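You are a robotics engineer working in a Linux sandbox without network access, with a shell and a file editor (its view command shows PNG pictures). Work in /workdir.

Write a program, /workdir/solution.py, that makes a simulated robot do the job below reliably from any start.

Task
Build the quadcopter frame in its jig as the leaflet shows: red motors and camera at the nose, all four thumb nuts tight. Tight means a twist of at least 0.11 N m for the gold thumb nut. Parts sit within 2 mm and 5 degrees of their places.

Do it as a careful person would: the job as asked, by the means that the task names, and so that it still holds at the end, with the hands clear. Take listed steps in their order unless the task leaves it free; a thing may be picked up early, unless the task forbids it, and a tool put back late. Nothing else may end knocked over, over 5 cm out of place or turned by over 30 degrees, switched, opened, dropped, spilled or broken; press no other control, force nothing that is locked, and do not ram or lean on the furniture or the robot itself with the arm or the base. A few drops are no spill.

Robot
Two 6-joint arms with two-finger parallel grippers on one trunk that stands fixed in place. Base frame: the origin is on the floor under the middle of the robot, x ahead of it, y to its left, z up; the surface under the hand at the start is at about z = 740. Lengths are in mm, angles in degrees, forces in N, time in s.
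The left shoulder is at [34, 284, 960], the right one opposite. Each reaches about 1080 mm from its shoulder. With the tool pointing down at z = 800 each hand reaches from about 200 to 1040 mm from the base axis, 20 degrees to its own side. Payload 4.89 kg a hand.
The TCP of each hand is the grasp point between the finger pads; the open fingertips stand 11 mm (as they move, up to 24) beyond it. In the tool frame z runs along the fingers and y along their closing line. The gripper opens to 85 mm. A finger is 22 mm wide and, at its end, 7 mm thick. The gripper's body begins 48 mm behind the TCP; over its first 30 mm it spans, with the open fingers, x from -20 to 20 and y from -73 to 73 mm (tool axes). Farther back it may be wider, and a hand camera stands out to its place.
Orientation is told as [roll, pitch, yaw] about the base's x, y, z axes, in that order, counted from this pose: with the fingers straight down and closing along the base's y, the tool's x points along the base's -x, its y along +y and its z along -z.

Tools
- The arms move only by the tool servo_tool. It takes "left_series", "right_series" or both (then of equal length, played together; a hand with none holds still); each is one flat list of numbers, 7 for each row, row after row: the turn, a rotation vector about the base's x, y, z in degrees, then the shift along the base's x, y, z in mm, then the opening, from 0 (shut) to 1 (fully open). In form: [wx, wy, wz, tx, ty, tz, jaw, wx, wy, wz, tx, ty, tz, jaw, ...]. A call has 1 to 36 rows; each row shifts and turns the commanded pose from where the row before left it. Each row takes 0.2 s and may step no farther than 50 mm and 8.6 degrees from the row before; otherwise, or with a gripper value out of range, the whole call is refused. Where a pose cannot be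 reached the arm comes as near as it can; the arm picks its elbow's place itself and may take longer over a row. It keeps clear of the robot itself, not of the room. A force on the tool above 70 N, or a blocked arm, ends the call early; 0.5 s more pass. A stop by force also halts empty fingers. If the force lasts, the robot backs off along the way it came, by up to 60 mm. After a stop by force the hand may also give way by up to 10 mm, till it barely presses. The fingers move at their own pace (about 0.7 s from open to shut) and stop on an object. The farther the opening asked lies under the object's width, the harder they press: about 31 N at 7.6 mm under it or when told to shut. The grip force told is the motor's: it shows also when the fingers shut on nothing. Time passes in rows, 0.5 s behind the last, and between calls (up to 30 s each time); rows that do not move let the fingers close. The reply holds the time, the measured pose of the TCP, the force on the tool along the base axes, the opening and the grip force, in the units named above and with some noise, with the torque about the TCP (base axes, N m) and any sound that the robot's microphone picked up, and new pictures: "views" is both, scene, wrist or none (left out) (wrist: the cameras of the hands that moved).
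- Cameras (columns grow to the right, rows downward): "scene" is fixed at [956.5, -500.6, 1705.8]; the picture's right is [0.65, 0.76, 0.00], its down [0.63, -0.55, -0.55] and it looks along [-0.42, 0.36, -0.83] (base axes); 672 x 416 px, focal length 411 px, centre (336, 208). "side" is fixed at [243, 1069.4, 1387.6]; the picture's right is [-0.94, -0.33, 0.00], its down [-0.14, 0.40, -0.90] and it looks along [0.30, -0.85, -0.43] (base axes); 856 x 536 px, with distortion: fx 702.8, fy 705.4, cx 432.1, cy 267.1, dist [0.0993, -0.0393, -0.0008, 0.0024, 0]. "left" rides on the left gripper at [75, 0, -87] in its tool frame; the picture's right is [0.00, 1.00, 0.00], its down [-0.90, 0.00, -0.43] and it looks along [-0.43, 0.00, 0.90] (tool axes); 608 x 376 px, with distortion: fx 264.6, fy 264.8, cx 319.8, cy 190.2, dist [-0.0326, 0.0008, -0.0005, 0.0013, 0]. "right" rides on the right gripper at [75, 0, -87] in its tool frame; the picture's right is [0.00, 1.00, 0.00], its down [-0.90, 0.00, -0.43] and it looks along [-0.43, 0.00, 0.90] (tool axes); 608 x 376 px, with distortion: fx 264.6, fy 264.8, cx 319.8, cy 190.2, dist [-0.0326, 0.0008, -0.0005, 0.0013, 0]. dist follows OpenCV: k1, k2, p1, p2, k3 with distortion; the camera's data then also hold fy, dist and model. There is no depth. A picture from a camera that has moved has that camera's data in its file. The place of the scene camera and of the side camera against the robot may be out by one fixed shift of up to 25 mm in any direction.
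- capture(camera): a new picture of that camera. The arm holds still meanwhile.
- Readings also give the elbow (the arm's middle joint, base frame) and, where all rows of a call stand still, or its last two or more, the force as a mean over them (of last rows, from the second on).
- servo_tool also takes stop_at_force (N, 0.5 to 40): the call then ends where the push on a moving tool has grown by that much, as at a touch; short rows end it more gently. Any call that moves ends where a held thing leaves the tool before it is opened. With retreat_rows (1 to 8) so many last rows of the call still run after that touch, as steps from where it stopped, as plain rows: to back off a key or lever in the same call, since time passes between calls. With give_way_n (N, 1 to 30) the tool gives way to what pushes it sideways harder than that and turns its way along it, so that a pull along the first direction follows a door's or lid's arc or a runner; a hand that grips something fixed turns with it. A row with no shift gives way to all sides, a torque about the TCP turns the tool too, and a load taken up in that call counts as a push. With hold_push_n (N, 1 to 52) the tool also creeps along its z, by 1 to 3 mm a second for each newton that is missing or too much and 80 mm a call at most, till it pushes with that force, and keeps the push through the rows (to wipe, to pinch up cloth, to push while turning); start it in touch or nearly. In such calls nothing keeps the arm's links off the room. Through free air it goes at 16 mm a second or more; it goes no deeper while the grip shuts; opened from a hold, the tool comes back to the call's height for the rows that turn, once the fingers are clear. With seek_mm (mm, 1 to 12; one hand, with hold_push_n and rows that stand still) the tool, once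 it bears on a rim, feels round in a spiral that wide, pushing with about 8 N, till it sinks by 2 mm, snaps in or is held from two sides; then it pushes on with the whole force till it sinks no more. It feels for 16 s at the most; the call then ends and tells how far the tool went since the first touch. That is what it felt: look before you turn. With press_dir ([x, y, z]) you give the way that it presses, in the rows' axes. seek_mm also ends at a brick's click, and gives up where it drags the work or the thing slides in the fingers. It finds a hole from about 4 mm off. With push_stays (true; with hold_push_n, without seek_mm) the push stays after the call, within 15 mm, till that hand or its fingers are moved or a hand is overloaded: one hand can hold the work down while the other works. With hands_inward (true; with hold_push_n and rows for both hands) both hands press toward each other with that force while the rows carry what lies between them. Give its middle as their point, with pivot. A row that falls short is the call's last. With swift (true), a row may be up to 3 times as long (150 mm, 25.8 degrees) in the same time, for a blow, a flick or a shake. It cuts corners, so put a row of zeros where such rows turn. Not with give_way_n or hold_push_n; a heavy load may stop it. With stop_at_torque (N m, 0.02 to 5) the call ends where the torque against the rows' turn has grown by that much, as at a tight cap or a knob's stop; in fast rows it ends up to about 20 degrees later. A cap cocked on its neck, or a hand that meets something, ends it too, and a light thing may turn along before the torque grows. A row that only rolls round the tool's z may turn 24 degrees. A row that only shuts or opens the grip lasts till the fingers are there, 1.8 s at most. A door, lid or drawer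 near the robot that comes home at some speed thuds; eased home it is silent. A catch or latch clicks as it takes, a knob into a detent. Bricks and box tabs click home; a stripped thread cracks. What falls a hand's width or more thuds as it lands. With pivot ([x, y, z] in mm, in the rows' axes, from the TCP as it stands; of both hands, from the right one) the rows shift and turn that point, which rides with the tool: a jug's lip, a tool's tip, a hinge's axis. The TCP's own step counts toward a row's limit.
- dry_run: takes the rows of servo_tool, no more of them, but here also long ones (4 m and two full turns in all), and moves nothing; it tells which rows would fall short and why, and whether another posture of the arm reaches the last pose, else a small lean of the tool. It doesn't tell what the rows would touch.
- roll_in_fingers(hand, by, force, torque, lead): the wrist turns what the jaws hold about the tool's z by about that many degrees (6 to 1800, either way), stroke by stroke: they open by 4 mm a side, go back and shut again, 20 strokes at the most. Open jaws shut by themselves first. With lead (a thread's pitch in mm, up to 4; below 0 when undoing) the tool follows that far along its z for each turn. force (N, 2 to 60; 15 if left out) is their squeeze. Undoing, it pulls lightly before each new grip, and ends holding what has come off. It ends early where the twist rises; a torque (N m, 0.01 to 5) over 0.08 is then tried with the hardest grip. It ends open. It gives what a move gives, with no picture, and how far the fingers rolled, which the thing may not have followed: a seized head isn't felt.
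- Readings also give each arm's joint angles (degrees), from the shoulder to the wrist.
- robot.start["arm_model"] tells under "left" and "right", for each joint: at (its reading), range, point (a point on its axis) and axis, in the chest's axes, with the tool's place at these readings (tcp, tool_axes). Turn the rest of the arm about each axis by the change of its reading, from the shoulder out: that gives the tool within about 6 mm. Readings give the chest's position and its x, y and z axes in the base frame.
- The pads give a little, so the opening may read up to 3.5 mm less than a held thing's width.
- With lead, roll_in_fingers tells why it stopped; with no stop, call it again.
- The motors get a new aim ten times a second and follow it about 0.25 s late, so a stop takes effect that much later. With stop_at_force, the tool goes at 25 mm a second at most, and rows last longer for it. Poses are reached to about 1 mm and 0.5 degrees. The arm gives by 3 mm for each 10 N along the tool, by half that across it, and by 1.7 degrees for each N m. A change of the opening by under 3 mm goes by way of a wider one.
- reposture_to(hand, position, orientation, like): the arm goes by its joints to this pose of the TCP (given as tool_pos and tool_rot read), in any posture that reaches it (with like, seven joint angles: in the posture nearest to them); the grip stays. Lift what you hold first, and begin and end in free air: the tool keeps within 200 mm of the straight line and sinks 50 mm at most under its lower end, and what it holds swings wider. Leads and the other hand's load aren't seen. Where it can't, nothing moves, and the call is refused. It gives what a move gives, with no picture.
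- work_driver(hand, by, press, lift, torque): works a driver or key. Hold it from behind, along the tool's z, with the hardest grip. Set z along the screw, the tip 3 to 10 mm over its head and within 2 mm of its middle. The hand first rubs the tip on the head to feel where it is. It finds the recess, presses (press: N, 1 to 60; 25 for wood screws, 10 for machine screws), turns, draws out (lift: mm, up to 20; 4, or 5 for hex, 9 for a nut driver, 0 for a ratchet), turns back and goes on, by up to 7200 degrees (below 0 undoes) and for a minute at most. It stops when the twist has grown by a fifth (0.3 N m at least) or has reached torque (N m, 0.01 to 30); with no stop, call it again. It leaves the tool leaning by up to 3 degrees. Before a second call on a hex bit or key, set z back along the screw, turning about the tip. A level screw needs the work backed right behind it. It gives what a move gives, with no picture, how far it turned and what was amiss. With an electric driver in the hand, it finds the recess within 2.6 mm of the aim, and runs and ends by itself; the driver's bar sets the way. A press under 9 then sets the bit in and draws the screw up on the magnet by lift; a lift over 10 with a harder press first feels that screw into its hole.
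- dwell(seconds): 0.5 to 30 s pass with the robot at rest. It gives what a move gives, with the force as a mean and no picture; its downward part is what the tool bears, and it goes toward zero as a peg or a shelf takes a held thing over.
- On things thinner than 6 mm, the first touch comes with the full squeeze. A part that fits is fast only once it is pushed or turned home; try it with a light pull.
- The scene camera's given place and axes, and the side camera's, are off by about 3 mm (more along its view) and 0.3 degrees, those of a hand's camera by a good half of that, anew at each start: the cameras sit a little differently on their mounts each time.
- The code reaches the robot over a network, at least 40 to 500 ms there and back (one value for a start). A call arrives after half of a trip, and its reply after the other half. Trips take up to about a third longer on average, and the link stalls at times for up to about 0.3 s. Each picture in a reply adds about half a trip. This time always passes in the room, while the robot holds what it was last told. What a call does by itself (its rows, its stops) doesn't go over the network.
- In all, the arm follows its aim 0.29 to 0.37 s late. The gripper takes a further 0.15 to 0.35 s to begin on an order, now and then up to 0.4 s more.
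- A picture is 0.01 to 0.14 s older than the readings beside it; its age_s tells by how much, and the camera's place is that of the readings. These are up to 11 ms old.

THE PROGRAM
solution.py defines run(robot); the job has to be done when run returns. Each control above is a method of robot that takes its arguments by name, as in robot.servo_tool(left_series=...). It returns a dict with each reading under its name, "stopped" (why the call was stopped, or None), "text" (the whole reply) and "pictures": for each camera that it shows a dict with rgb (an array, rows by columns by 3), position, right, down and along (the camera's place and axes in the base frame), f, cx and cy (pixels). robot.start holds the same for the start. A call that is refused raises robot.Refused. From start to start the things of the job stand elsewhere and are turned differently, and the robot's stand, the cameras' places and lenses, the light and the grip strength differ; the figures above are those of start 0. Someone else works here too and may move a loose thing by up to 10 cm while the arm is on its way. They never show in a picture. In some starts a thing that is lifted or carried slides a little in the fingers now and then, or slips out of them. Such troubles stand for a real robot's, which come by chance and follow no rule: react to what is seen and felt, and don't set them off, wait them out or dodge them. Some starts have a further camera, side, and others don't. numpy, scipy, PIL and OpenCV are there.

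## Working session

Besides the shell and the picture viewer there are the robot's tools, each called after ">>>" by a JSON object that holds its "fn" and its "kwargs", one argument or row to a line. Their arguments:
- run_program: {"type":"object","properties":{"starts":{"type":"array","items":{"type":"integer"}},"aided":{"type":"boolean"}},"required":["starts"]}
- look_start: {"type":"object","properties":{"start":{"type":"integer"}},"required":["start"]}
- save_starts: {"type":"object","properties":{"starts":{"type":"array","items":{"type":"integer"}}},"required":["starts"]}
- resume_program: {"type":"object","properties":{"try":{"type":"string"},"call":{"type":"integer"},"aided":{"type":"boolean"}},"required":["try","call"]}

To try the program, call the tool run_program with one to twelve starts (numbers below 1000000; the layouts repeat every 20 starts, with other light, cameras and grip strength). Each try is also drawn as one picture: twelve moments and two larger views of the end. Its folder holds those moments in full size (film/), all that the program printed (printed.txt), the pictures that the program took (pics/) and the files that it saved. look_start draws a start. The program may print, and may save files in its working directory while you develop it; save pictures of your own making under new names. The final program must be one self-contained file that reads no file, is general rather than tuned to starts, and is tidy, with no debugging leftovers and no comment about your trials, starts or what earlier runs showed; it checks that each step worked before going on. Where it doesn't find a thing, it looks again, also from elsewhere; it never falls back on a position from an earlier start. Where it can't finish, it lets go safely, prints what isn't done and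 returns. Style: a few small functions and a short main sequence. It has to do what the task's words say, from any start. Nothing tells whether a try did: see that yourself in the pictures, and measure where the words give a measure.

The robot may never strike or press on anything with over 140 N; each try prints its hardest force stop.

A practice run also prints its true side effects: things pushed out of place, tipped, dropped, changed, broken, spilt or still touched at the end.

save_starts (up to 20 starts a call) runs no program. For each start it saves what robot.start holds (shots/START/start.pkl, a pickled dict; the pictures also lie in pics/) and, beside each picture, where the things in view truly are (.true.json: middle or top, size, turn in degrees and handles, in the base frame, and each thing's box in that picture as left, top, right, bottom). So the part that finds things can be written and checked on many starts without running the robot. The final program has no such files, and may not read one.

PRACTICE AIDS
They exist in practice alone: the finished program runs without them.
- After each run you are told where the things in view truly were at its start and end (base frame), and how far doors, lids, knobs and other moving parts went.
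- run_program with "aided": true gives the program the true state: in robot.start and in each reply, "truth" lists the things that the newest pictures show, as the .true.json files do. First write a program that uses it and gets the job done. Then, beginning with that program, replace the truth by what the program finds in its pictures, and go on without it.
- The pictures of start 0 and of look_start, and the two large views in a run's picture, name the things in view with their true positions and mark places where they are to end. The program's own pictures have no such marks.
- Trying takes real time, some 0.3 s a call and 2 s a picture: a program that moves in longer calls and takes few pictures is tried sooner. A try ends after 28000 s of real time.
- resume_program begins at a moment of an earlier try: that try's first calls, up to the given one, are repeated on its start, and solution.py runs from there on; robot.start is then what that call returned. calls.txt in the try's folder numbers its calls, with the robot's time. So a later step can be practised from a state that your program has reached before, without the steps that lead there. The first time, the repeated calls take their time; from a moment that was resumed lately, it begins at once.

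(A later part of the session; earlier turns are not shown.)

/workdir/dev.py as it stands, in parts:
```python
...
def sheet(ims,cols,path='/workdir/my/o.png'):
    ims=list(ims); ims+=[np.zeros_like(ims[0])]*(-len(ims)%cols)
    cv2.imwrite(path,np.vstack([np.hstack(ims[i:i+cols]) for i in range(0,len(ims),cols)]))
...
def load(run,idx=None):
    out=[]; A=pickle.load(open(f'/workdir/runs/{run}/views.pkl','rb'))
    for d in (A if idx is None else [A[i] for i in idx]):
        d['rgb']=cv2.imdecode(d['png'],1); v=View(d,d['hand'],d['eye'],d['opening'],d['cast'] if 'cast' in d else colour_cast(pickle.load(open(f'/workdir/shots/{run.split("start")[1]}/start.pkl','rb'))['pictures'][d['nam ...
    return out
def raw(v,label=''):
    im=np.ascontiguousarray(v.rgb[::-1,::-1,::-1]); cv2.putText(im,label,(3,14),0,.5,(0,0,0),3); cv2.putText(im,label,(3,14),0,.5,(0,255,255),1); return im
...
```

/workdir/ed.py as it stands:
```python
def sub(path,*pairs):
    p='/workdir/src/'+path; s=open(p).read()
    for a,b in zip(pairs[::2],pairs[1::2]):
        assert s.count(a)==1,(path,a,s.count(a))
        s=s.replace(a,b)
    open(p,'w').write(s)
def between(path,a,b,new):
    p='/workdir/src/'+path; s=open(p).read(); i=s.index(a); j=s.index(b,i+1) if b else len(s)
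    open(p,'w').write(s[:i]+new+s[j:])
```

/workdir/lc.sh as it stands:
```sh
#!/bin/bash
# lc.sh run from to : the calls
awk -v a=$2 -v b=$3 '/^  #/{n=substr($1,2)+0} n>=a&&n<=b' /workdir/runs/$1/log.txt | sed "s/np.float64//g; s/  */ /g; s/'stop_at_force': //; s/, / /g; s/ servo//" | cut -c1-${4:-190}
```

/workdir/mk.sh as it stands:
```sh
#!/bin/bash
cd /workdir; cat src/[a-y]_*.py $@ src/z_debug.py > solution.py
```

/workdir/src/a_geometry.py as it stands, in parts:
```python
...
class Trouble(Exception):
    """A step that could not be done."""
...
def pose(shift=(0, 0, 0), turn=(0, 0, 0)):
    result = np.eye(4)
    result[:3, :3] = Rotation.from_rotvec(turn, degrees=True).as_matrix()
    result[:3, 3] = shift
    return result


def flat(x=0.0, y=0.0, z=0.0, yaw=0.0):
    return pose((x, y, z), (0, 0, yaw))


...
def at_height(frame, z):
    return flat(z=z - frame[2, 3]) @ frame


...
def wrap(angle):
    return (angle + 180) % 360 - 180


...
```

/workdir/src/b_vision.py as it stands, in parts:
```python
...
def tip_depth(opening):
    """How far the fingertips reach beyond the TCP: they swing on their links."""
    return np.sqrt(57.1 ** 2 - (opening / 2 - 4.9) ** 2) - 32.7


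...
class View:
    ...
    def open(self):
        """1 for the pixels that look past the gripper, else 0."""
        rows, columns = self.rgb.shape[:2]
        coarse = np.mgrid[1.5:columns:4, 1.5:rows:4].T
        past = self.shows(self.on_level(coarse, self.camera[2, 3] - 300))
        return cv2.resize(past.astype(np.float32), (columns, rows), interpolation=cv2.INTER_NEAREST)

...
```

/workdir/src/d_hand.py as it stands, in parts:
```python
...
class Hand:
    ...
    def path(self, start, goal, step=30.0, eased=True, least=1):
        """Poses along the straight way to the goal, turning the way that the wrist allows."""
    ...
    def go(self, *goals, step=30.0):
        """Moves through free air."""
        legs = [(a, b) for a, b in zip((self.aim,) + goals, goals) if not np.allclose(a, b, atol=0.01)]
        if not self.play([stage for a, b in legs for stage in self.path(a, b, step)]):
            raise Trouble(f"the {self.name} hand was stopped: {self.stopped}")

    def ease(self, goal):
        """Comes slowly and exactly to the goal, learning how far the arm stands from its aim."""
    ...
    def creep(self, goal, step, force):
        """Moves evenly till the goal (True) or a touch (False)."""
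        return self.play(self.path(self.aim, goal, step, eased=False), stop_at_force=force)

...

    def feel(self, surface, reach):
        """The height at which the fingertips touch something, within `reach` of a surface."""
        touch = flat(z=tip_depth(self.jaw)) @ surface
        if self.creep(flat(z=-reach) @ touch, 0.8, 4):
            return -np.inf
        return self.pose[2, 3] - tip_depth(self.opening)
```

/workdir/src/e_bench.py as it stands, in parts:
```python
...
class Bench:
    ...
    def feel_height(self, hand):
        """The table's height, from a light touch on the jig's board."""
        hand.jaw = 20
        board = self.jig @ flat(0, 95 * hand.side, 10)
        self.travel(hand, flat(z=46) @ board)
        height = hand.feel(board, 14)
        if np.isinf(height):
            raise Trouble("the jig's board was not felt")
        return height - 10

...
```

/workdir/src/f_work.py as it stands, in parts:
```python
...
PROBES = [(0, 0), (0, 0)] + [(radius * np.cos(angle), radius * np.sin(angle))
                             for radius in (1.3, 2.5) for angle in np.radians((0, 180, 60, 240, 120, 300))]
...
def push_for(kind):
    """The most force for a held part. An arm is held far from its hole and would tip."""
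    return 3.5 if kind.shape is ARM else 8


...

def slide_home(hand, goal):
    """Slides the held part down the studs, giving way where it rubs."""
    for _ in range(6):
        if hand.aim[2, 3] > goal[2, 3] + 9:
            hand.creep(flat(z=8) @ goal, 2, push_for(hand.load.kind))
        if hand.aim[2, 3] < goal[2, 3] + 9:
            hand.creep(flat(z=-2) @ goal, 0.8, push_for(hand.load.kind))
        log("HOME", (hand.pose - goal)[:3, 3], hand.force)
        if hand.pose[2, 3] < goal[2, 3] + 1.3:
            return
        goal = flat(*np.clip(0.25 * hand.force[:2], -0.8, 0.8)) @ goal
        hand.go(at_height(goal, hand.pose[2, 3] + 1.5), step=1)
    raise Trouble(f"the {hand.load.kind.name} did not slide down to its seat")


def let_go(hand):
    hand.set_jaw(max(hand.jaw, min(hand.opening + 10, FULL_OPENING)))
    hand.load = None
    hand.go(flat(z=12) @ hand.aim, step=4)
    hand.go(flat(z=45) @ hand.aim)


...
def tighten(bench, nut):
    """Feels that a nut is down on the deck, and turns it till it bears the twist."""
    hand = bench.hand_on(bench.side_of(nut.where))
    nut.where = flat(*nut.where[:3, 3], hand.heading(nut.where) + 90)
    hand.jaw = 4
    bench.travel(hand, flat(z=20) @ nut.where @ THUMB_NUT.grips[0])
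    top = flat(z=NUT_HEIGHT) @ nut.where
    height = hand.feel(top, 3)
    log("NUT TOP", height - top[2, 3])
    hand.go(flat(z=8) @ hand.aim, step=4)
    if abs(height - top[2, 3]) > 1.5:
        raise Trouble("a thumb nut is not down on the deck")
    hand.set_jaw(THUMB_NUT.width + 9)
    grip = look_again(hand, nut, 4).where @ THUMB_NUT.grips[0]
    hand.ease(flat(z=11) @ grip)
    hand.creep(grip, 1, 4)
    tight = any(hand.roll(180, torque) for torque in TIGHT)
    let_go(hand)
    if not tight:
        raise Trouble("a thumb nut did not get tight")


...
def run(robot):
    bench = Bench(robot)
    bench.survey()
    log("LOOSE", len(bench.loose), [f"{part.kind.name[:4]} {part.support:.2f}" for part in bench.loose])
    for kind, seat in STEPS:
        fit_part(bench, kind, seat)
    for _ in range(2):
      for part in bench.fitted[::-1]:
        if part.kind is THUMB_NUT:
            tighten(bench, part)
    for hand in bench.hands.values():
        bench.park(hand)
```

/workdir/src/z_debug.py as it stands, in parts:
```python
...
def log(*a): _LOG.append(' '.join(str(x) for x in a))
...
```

View /workdir/runs/018_start5/film.png

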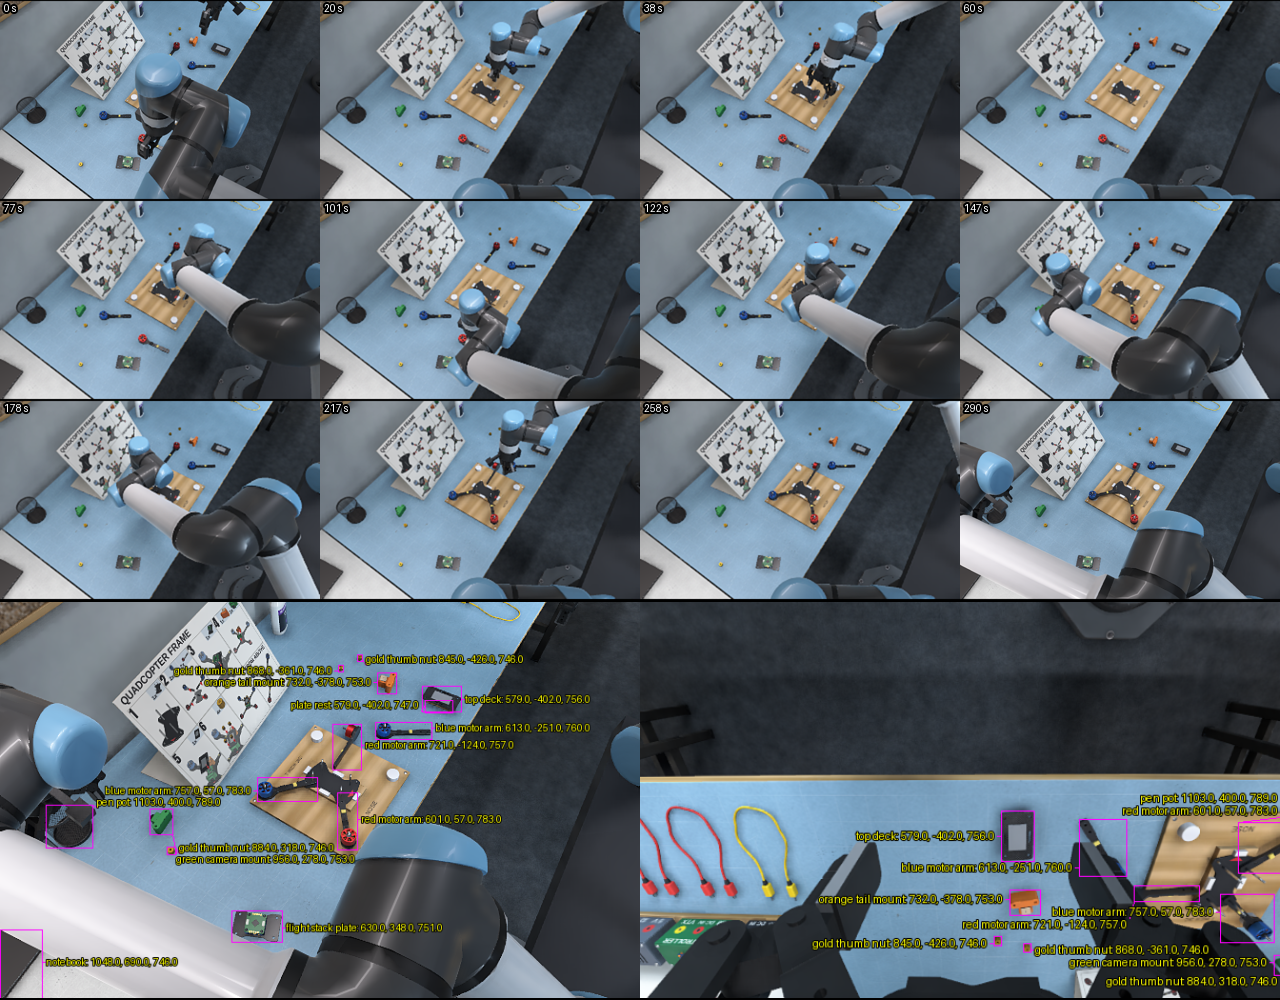

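```bash
cd /workdir && cat dev.py | head -60; grep -n "held thing" runs/018_start5/log.txt | cut -c1-100; ./lc.sh 018_start5 92 104 250
```

```text
import glob,pickle,os
os.environ['OMP_NUM_THREADS']='1'; os.environ['OPENBLAS_NUM_THREADS']='1'
for f in sorted(glob.glob('/workdir/src/[a-y]_*.py')): exec(compile(open(f).read(),f,'exec'))
np.set_printoptions(precision=2,suppress=True,linewidth=170)
def fmt(T): return np.r_[T[:3,3],Rotation.from_matrix(T[:3,:3]).as_euler('xyz',degrees=True)]
def draw(v,shape,T,size=470,pad=14,label=''):
    pts,px,n=v.outline(shape,T); off=v.edges_near(px,n,2)
    if not len(px): return np.zeros((size,size,3),np.uint8)
    lo,hi=px.min(0)-pad,px.max(0)+pad; s=size/max(hi-lo); c=(lo+hi)/2
    M=np.array([[-s,0,size/2+s*c[0]],[0,-s,size/2+s*c[1]]])
    im=cv2.warpAffine(np.ascontiguousarray(v.rgb[:,:,::-1]),M,(size,size),flags=cv2.INTER_CUBIC)
    for p,o in zip(px@M[:,:2].T+M[:,2],off): cv2.circle(im,(int(p[0]*16),int(p[1]*16)),16,(0,255,0) if abs(o)<1 else (255,0,255),-1,cv2.LINE_AA,4)
    cv2.putText(im,label,(3,14),0,.5,(0,0,0),3); cv2.putText(im,label,(3,14),0,.5,(0,255,255),1)
    return im
def sheet(ims,cols,path='/workdir/my/o.png'):
    ims=list(ims); ims+=[np.zeros_like(ims[0])]*(-len(ims)%cols)
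    cv2.imwrite(path,np.vstack([np.hstack(ims[i:i+cols]) for i in range(0,len(ims),cols)]))
import json
def myframe(t):
    c=t['centre']; n=t['name']; T=flat(c[0],c[1],t['foot_top_z'][0],t['yaw'])
    if 'arm' in n: return T@flat(-62.5),ARM
    if 'stack' in n: return T@flat(yaw=90),STACK
    if 'deck' in n: return T@flat(yaw=90),DECK
    if 'camera' in n: return T@flat(0,10.5,0,-90),CAMERA_MOUNT
    if 'tail' in n: return T@flat(0,-12,0,90),TAIL_MOUNT
    if 'nut' in n: return T,NUT
    if 'bottom' in n: return T@flat(0,0,-20,90),JIG
    return T,None
def load(run,idx=None):
    out=[]; A=pickle.load(open(f'/workdir/runs/{run}/views.pkl','rb'))
    for d in (A if idx is None else [A[i] for i in idx]):
        d['rgb']=cv2.imdecode(d['png'],1); v=View(d,d['hand'],d['eye'],d['opening'],d['cast'] if 'cast' in d else colour_cast(pickle.load(open(f'/workdir/shots/{run.split("start")[1]}/start.pkl','rb'))['pictures'][d['name']]['rgb'])); v.name,v.truth,v.call=d['name'],d['truth'],d['call']; out.append(v)
    return out
def raw(v,label=''):
    im=np.ascontiguousarray(v.rgb[::-1,::-1,::-1]); cv2.putText(im,label,(3,14),0,.5,(0,0,0),3); cv2.putText(im,label,(3,14),0,.5,(0,255,255),1); return im
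def survey_set():
    from tools_layout import truth
    for r in sorted(glob.glob('/workdir/runs/00[78]_start*'),key=lambda r:int(r.split('start')[1])):
        s=int(r.split('start')[1]); V=load(os.path.basename(r)); tr=truth(s)
        if not any('leaf' in t['name'] for t in tr): tr+=[t for v in V for t in v.truth if 'leaf' in t['name']][:1]
        yield s,V,tr
def start_views(s):
    d=pickle.load(open(f'/workdir/shots/{s}/start.pkl','rb')); out=[]
    for n in ('left','right'):
        p=d['pictures'][n]; H=pose(d[n+'_tool_pos'],d[n+'_tool_rot']); v=View(p,H,inv(H)@camera_pose(p),85,colour_cast(p['rgb'])); v.name=n; out.append(v)
    return out
138:  #112 217.3 r servo n24 d[-184.1   166.41   63.2 ] j0  -> [635.8, -105.0, 847.9] [-0.1, -0.2, -
139:TROUBLE the right hand was stopped: stopped in row 20 (right hand): the held thing left the tool
 #92 174.5 l n12 d[-0.1 -0.05 -6.63] j0 {3.5} -> [754.8 54.8 826.2] [-0.2 0.2 50.0] F [-0.2 0.5 -0.9] M [0.01 0.0 -0.03] w 12.8 40.7 
ENTER [0 0] [ 0.72 0.41 -5.1 ] [-0.2 0.5 -0.9]
 #93 178.5 l n16 d[ 0. 0. -30.5] j0 {3.5} -> [754.5 55.0 795.4] [-0.2 0.2 50.0] F [0.1 0.5 -0.8] M [-0.04 0.02 0.0] w 12.8 40.8 
 #94 181.8 l n13 d[ 0. 0. -10.] j0 {3.5} -> [754.8 54.8 788.1] [-0.2 0.1 49.9] F [0.8 -0.7 0.7] M [0.0 -0.01 -0.01] w 12.8 41.2 stopped in row 13 (left hand): the force on the tool changed by as much as was asked; the 
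HOME [ 0.72 0.41 -0.2 ] [ 0.8 -0.7 0.7]
 #95 183.2 l n1 d[0. 0. 0.] j23 -> [754.8 54.8 788.2] [-0.2 0.1 49.9] F [-0.3 0.2 1.1] M [-0.01 -0.02 -0.03] w 22.9 0.0 
 #96 185.1 l n6 d[ 0. 0. 12.] j23 -> [754.5 54.8 800.0] [-0.2 0.1 49.9] F [0.0 -0.4 -0.6] M [-0.01 0.0 0.01] w 22.9 0.0 
 #97 186.7 l n4 d[ 0. 0. 45.] j23 -> [754.5 54.9 845.0] [-0.2 0.1 49.9] F [0.0 0.9 1.2] M [0.02 -0.03 -0.01] w 22.9 0.1 
 #98 view 30
PLACED blue motor arm [ 0.6 -0.63 0. -0. -0. 0.02] 0.8 free [ 0.89 -0.7 -1.88 -0.41 -1.4 0.07] 0.82
 #99 192.5 l n24 d[-354.08 415.61 214.89] j23 -> [400.7 470.4 1059.5] [-0.2 0.2 0.0] F [0.4 -0.3 0.9] M [0.01 -0.01 0.01] w 22.7 0.1 
GRIP red motor arm [ 786.21 -184.86 740.12 -0. 0. -87.74] [58. 0. 25.38 0. 0. 0. ] room 54.57745771708869
 #100 197.6 r n22 d[ 388.5 227.18 -239.5 ] j27 -> [788.2 -243.0 821.1] [0.3 0.1 -87.4] F [-0.2 0.1 0.0] M [0.0 -0.01 0.04] w 27.0 0.1 
 #101 view 31
SEEN [-1.45 -0.54 -0. -0. 0. -0.76] 0.88
 #102 200.0 r n6 d[ -1.36 1.4 -19. ] j27 -> [786.8 -241.7 802.0] [0.3 0.1 -88.4] F [0.2 0.2 1.3] M [-0.02 -0.01 0.04] w 27.0 0.1 
 #103 201.5 r n4 d[ 0. 0. -3.33] j27 {6} -> [787.1 -241.9 798.3] [0.3 0.1 -88.4] F [0.4 0.3 -0.7] M [0.0 0.0 -0.02] w 27.0 0.1 
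 #104 203.1 r n4 d[ 0.01 0.11 -3.36] j27 {6} -> [787.0 -242.2 795.1] [0.3 0.1 -88.4] F [-0.2 1.3 0.1] M [0.0 0.01 0.02] w 27.0 0.0 
```

```bash
cd /workdir && ./lc.sh 018_start4 128 150 200; ./lc.sh 018_start2 456 462 220
```

```text
 #128 view 35
PLACED red motor arm [ 0.48 -0.22 -0. -0. 0. -0.33] 0.76 free [ 0.78 -0.41 -2.72 -0.57 -1.81 -0.22] 0.72
GRIP blue motor arm [ 720.61 -404.7 739.92 0. -0. 127.28] [58. 0. 25.38 0. 0. 0. ] room 36.13734381843088
 #129 293.9 r n36 d[ 32.66 -178.24 2.79] j27 -> [684.2 -354.5 846.8] [-0.2 -0.1 119.5] F [0.0 -0.2 -0.1] M [-0.01 -0.02 0.02] w 27.2 0.2 
 #130 295.8 r n5 d[ 1.02 -5.57 -27.7 ] j27 -> [684.7 -359.0 818.6] [-0.2 0.0 127.5] F [0.3 -1.0 0.3] M [-0.03 -0.03 0.02] w 27.2 0.0 
 #131 view 36
SEEN [ 0.04 0.25 -0. -0. -0. 0.29] 0.95
 #132 298.3 r n6 d[ -0.45 -0.3 -19. ] j27 -> [685.6 -359.4 801.3] [-0.3 0.0 127.5] F [0.5 0.0 0.1] M [0.02 0.03 -0.03] w 27.2 0.0 
 #133 300.1 r n4 d[ 0. 0. -3.33] j27 {6} -> [684.6 -360.2 797.4] [-0.2 0.0 127.5] F [-0.2 0.3 -0.2] M [-0.03 -0.01 0.0] w 27.2 0.1 
 #134 301.8 r n4 d[ 0.18 0.58 -3.09] j27 {6} -> [684.8 -358.9 794.2] [-0.2 0.0 127.5] F [0.6 0.5 0.0] M [0.02 0.0 0.01] w 27.2 0.1 
 #135 303.6 r n4 d[ 0.2 0.34 -3.01] j27 {6} -> [685.1 -359.1 791.0] [-0.2 0.0 127.5] F [0.1 -0.4 -0.1] M [0.01 0.01 0.01] w 27.2 0.1 
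 #136 305.9 r n7 d[ -0.04 0.11 -20.86] j27 {5} -> [685.2 -359.0 770.6] [0.3 0.1 127.5] F [-0.1 -0.1 0.2] M [-0.01 0.02 0.0] w 27.2 0.1 
 #137 view 37
SEEN [-0.33 -0.06 -0. -0. 0. 0.01] 0.88
 #138 308.7 r n6 d[ 0.24 -0.23 -5. ] j27 {4} -> [684.4 -358.4 765.6] [0.3 0.0 127.5] F [-0.6 0.3 0.3] M [-0.02 -0.01 0.0] w 27.2 0.1 
 #139 310.6 r n1 d[0. 0. 0.] j0 -> [684.4 -358.4 765.5] [0.3 0.0 127.5] F [0.2 -1.0 0.3] M [0.01 -0.03 0.02] w 12.6 25.0 
HELD0 [-1.06 -0.27 -0.2 -0.3 0. 0.08]
 #140 312.7 r n6 d[ 0. 0. 15.] j0 -> [684.8 -358.8 779.9] [0.3 0.1 127.5] F [-0.2 -0.5 -1.1] M [0.0 -0.05 0.03] w 12.6 24.9 
 #141 view 38
HELD [ 0.37 0.06 -0. -0. 0. -0. ] 0.91 free [ 0.58 0.47 -0.71 -1.41 0.36 -0.13] 0.91
 #142 321.0 r n34 d[118.37 184.25 63.2 ] j0 -> [802.3 -175.5 843.4] [0.5 0.2 -49.7] F [0.7 0.1 -0.4] M [0.02 0.01 -0.02] w 12.6 24.7 
 #143 view 39
HELD [ 0.59 0.06 -0. 0. 0. -0. ] 0.89 free [ 1.6 -0.23 -1.61 0.64 2.95 -0.11] 0.87
 #144 323.2 r n4 d[-0.14 0.14 -3.33] j0 {6} -> [801.9 -174.8 840.9] [0.5 0.2 -49.7] F [0.4 0.1 -1.0] M [-0.01 0.03 0.06] w 12.6 24.6 
 #145 325.0 r n4 d[ 0.54 0.18 -3.64] j0 {6} -> [802.2 -175.4 837.2] [0.6 -0.3 -50.2] F [1.1 -0.5 -1.3] M [-0.01 0.0 -0.01] w 12.6 25.1 
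 #146 326.8 r n4 d[ 0.75 0.55 -3.67] j0 {6} -> [804.0 -174.6 833.2] [0.1 -0.3 -50.2] F [-0.4 -0.3 -1.1] M [0.0 0.04 -0.01] w 12.6 24.1 
 #147 328.6 r n4 d[-0.35 0.08 0.14] j0 {6} -> [802.7 -174.7 833.7] [0.0 0.3 -50.2] F [0.2 -0.1 -0.4] M [0.01 0.02 0.01] w 12.6 25.3 
 #148 331.7 r n11 d[ 0.23 0.13 -6.59] j0 {3.5} -> [802.9 -174.9 826.5] [0.5 0.0 -49.8] F [0.4 0.8 -0.5] M [0.04 -0.02 -0.02] w 12.6 24.8 
ENTER [0 0] [-0.31 -0.49 -5. ] [ 0.4 0.8 -0.5]
 #149 335.8 r n16 d[ 0. 0. -30.5] j0 {3.5} -> [803.3 -174.7 795.7] [0.5 0.0 -49.7] F [0.8 0.2 -0.1] M [0.02 0.04 -0.01] w 12.6 25.1 
 #150 338.2 r n13 d[ 0. 0. -10.] j0 {3.5} -> [802.9 -174.8 793.1] [0.5 -0.4 -49.8] F [0.4 0.0 -0.3] M [-0.04 0.0 0.02] w 12.6 24.8 stopped in row 8 (right hand): the force on the tool changed by as mu
HOME [-0.31 -0.39 4.6 ] [ 0.4 0. -0.3]
 #456 2026.2 l n6 d[ 0. 0. 12.] j33 -> [666.4 58.7 840.2] [0.0 -0.1 -93.1] F [-0.2 0.0 -0.2] M [0.02 -0.01 -0.01] w 32.7 0.0 
 #457 2028.0 l n4 d[ 0. 0. 45.] j33 -> [666.8 59.1 886.0] [0.0 -0.1 -93.1] F [0.4 -0.4 0.3] M [0.01 0.01 0.0] w 32.7 0.0 
 #458 2033.3 l n22 d[-266.7 411.3 174.8] j33 -> [400.1 469.4 1060.4] [0.0 0.0 -0.2] F [0.0 -1.2 -0.2] M [0.0 -0.01 -0.02] w 32.7 0.0 
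 #459 2039.3 r n25 d[ 189.96 489.75 -212.3 ] j4 -> [591.3 20.9 848.4] [0.1 0.2 118.3] F [-0.9 -0.6 0.4] M [0.02 0.0 0.03] w 3.8 0.1 
 #460 2044.1 r n19 d[ 0. 0. -14.51] j4 {4} -> [590.8 20.8 836.0] [0.0 0.2 118.3] F [-0.2 -0.1 2.2] M [0.01 0.03 -0.01] w 3.1 0.0 
NUT TOP -inf
 #461 2046.0 r n5 d[0. 0. 8.] j4 -> [590.0 20.4 841.5] [0.0 0.2 118.3] F [-0.1 0.3 0.1] M [0.0 0.01 0.0] w 3.9 0.0 
Traceback (most recent call last):
 File "solution.py" line 1085 in run
 try: _run(_Spy(robot))
 ~~~~^^^^^^^^^^^^^
 File "solution.py" line 1050 in run
 tighten(bench part)
 ~~~~~~~^^^^^^^^^^^^^
 File "solution.py" line 983 in tighten
 raise Trouble("a thumb nut is not down on the deck")
<run_path>.Trouble: a thumb nut is not down on the deck

cpu 19.162396844
```

```bash
cd /workdir && cat > t4.py <<'E'
from dev import *
for s in (0,1,2,3):
    A=pickle.load(open(f'/workdir/runs/018_start{s}/views.pkl','rb'))
    seq={}
    for d in A:
        for t in d['truth']:
            if 'nut' in t['name'] and 804<t['centre'][2]<808:
                k=(round(t['centre'][0]/38),round(t['centre'][1]/20)); L=seq.setdefault(k,[])
                if not L or abs(L[-1]-t['yaw'])>1: L.append(t['yaw'])
    print(s,[[int(wrap(L[0]-y)) for y in L] for L in seq.values()])
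V=load('018_start5')
for i,v in enumerate(V[32:40]): print(32+i,v.call,[ (t['centre'],t['yaw'],t['tilt'],t['size'],t['foot_top_z']) for t in v.truth if 'red' in t['name'] and t['centre'][1]<0])
sheet([raw(V[i],str(i)) for i in (34,35)],2)
E
python3 t4.py;  ./lc.sh 018_start5 110 116 330
```

```text
0 [[0, 36], [0, 29, 36], [0, 26, 34], [0, 25, 31]]
1 [[0, 33], [0, 27], [0, 39], [0, 31, 28]]
2 [[0, 39], [0, 23], [0, 31], [0, 27, 37]]
3 [[0, 40], [0], [0, 40, 42], [0, 31, 36], [0, 24, 28]]
32 107 [([787.0, -245.0, 760.0], -89.0, 0, [142.0, 34.0, 41.0], [740.0, 781.0])]
33 111 [([787.0, -245.0, 775.0], -89.0, 0, [142.0, 34.0, 41.0], [755.0, 796.0])]
34 113 [([721.0, -124.0, 757.0], -86.0, 91, [142.0, 34.0, 41.0], [739.0, 775.0])]
35 119 [([721.0, -124.0, 757.0], -86.0, 91, [142.0, 34.0, 41.0], [739.0, 775.0])]
36 121 [([721.0, -124.0, 757.0], -86.0, 91, [142.0, 34.0, 41.0], [739.0, 775.0])]
37 123 [([721.0, -124.0, 757.0], -86.0, 91, [142.0, 34.0, 41.0], [739.0, 775.0])]
38 125 [([721.0, -124.0, 757.0], -86.0, 91, [142.0, 34.0, 41.0], [739.0, 775.0])]
39 127 [([721.0, -124.0, 757.0], -86.0, 91, [142.0, 34.0, 41.0], [739.0, 775.0])]
 #110 212.6 r n6 d[ 0. 0. 15.] j0 -> [786.9 -241.2 780.5] [-0.2 -0.1 -88.9] F [0.0 1.3 -1.0] M [0.0 0.01 -0.04] w 13.7 40.6 
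 #111 view 33
HELD [ 0.39 -0.13 -0. -0. 0. 0.01] 0.85 free [ 0.84 -0.2 -1.64 0.9 0.07 0.32] 0.89
 #112 217.3 r n24 d[-184.1 166.41 63.2 ] j0 -> [635.8 -105.0 847.9] [-0.1 -0.2 -122.7] F [-0.5 0.3 0.1] M [-0.01 0.0 0.02] w 0.0 30.1 stopped in row 20 (right hand): the held thing left the tool; the commanded pose is now th {'heard': 'thud'}
TROUBLE the right hand was stopped: stopped in row 20 (right hand): the held thing left the tool; the commanded pose is now the measured one
 #113 view 34
 #114 218.8 r n1 d[0. 0. 0.] j10 -> [636.3 -105.3 848.2] [0.0 -0.2 -122.6] F [-0.1 -0.2 0.0] M [0.01 -0.01 -0.03] w 10.1 0.2 
 #115 220.8 r n6 d[ 0. 0. 12.] j10 -> [636.0 -105.4 860.3] [0.0 -0.3 -122.6] F [0.6 -0.2 -0.2] M [-0.01 0.02 -0.01] w 10.1 0.1 
 #116 222.3 r n4 d[ 0. 0. 45.] j10 -> [636.1 -105.5 905.8] [0.0 -0.2 -122.6] F [0.4 -1.1 -0.5] M [0.0 -0.03 -0.01] w 10.1 0.0 
```

View /workdir/my/o.png

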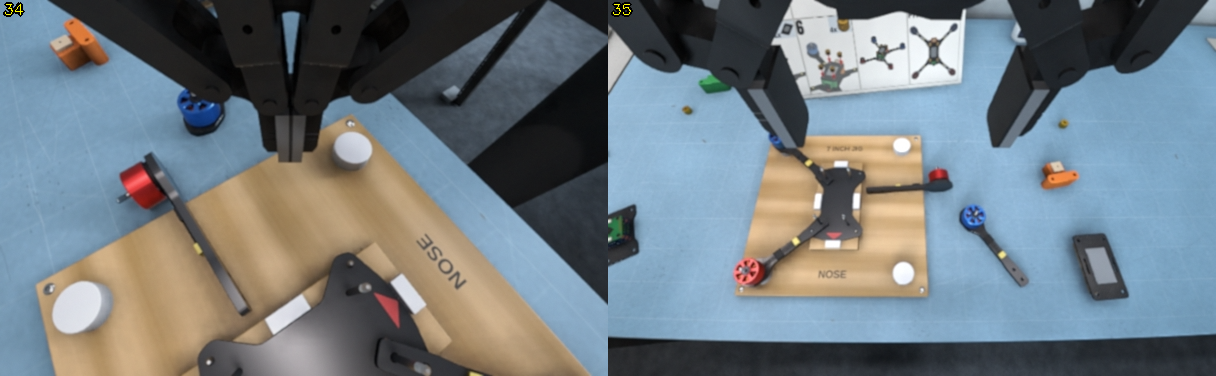

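```bash
cd /workdir && cat > /tmp/e.py <<'E'
import sys; sys.path.insert(0,'/workdir')
from ed import *
between('d_hand.py','    def feel(',None,'''    def feel(self, surface, reach):
        """The height at which the fingertips stop, going up to `reach` below a surface."""
        self.creep(flat(z=tip_depth(self.jaw) - reach) @ surface, 0.8, 4)
        return self.pose[2, 3] - tip_depth(self.opening)
''')
sub('e_bench.py','if np.isinf(height):','if not hand.stopped:')
sub('f_work.py','hand.feel(top, 3)','hand.feel(top, 4)','''    for _ in range(2):
      for part in bench.fitted[::-1]:''','''    for part in bench.fitted[::-1]:''')
between('f_work.py','def slide_home','def let_go','''def slide_home(hand, goal):
    """Slides the held part down the studs, and feels around where it catches on a pin."""
    for probe in PROBES[1:]:
        aim = flat(*0.6 * np.array(probe)) @ goal
        if any(probe):
            hand.go(flat(z=3) @ hand.aim, step=1.5)
            hand.ease(at_height(aim, hand.aim[2, 3] - 1))
        if hand.aim[2, 3] > goal[2, 3] + 9:
            hand.creep(flat(z=8) @ aim, 2, push_for(hand.load.kind))
        if hand.aim[2, 3] < goal[2, 3] + 9:
            hand.creep(flat(z=-2) @ aim, 0.8, push_for(hand.load.kind))
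        log("HOME", np.array(probe), (hand.pose - goal)[:3, 3], hand.force)
        if hand.pose[2, 3] < goal[2, 3] + 1.3:
            return
    raise Trouble(f"the {hand.load.kind.name} did not slide down to its seat")


''')
E
python3 /tmp/e.py && ./mk.sh
```

```text
(no output)
```

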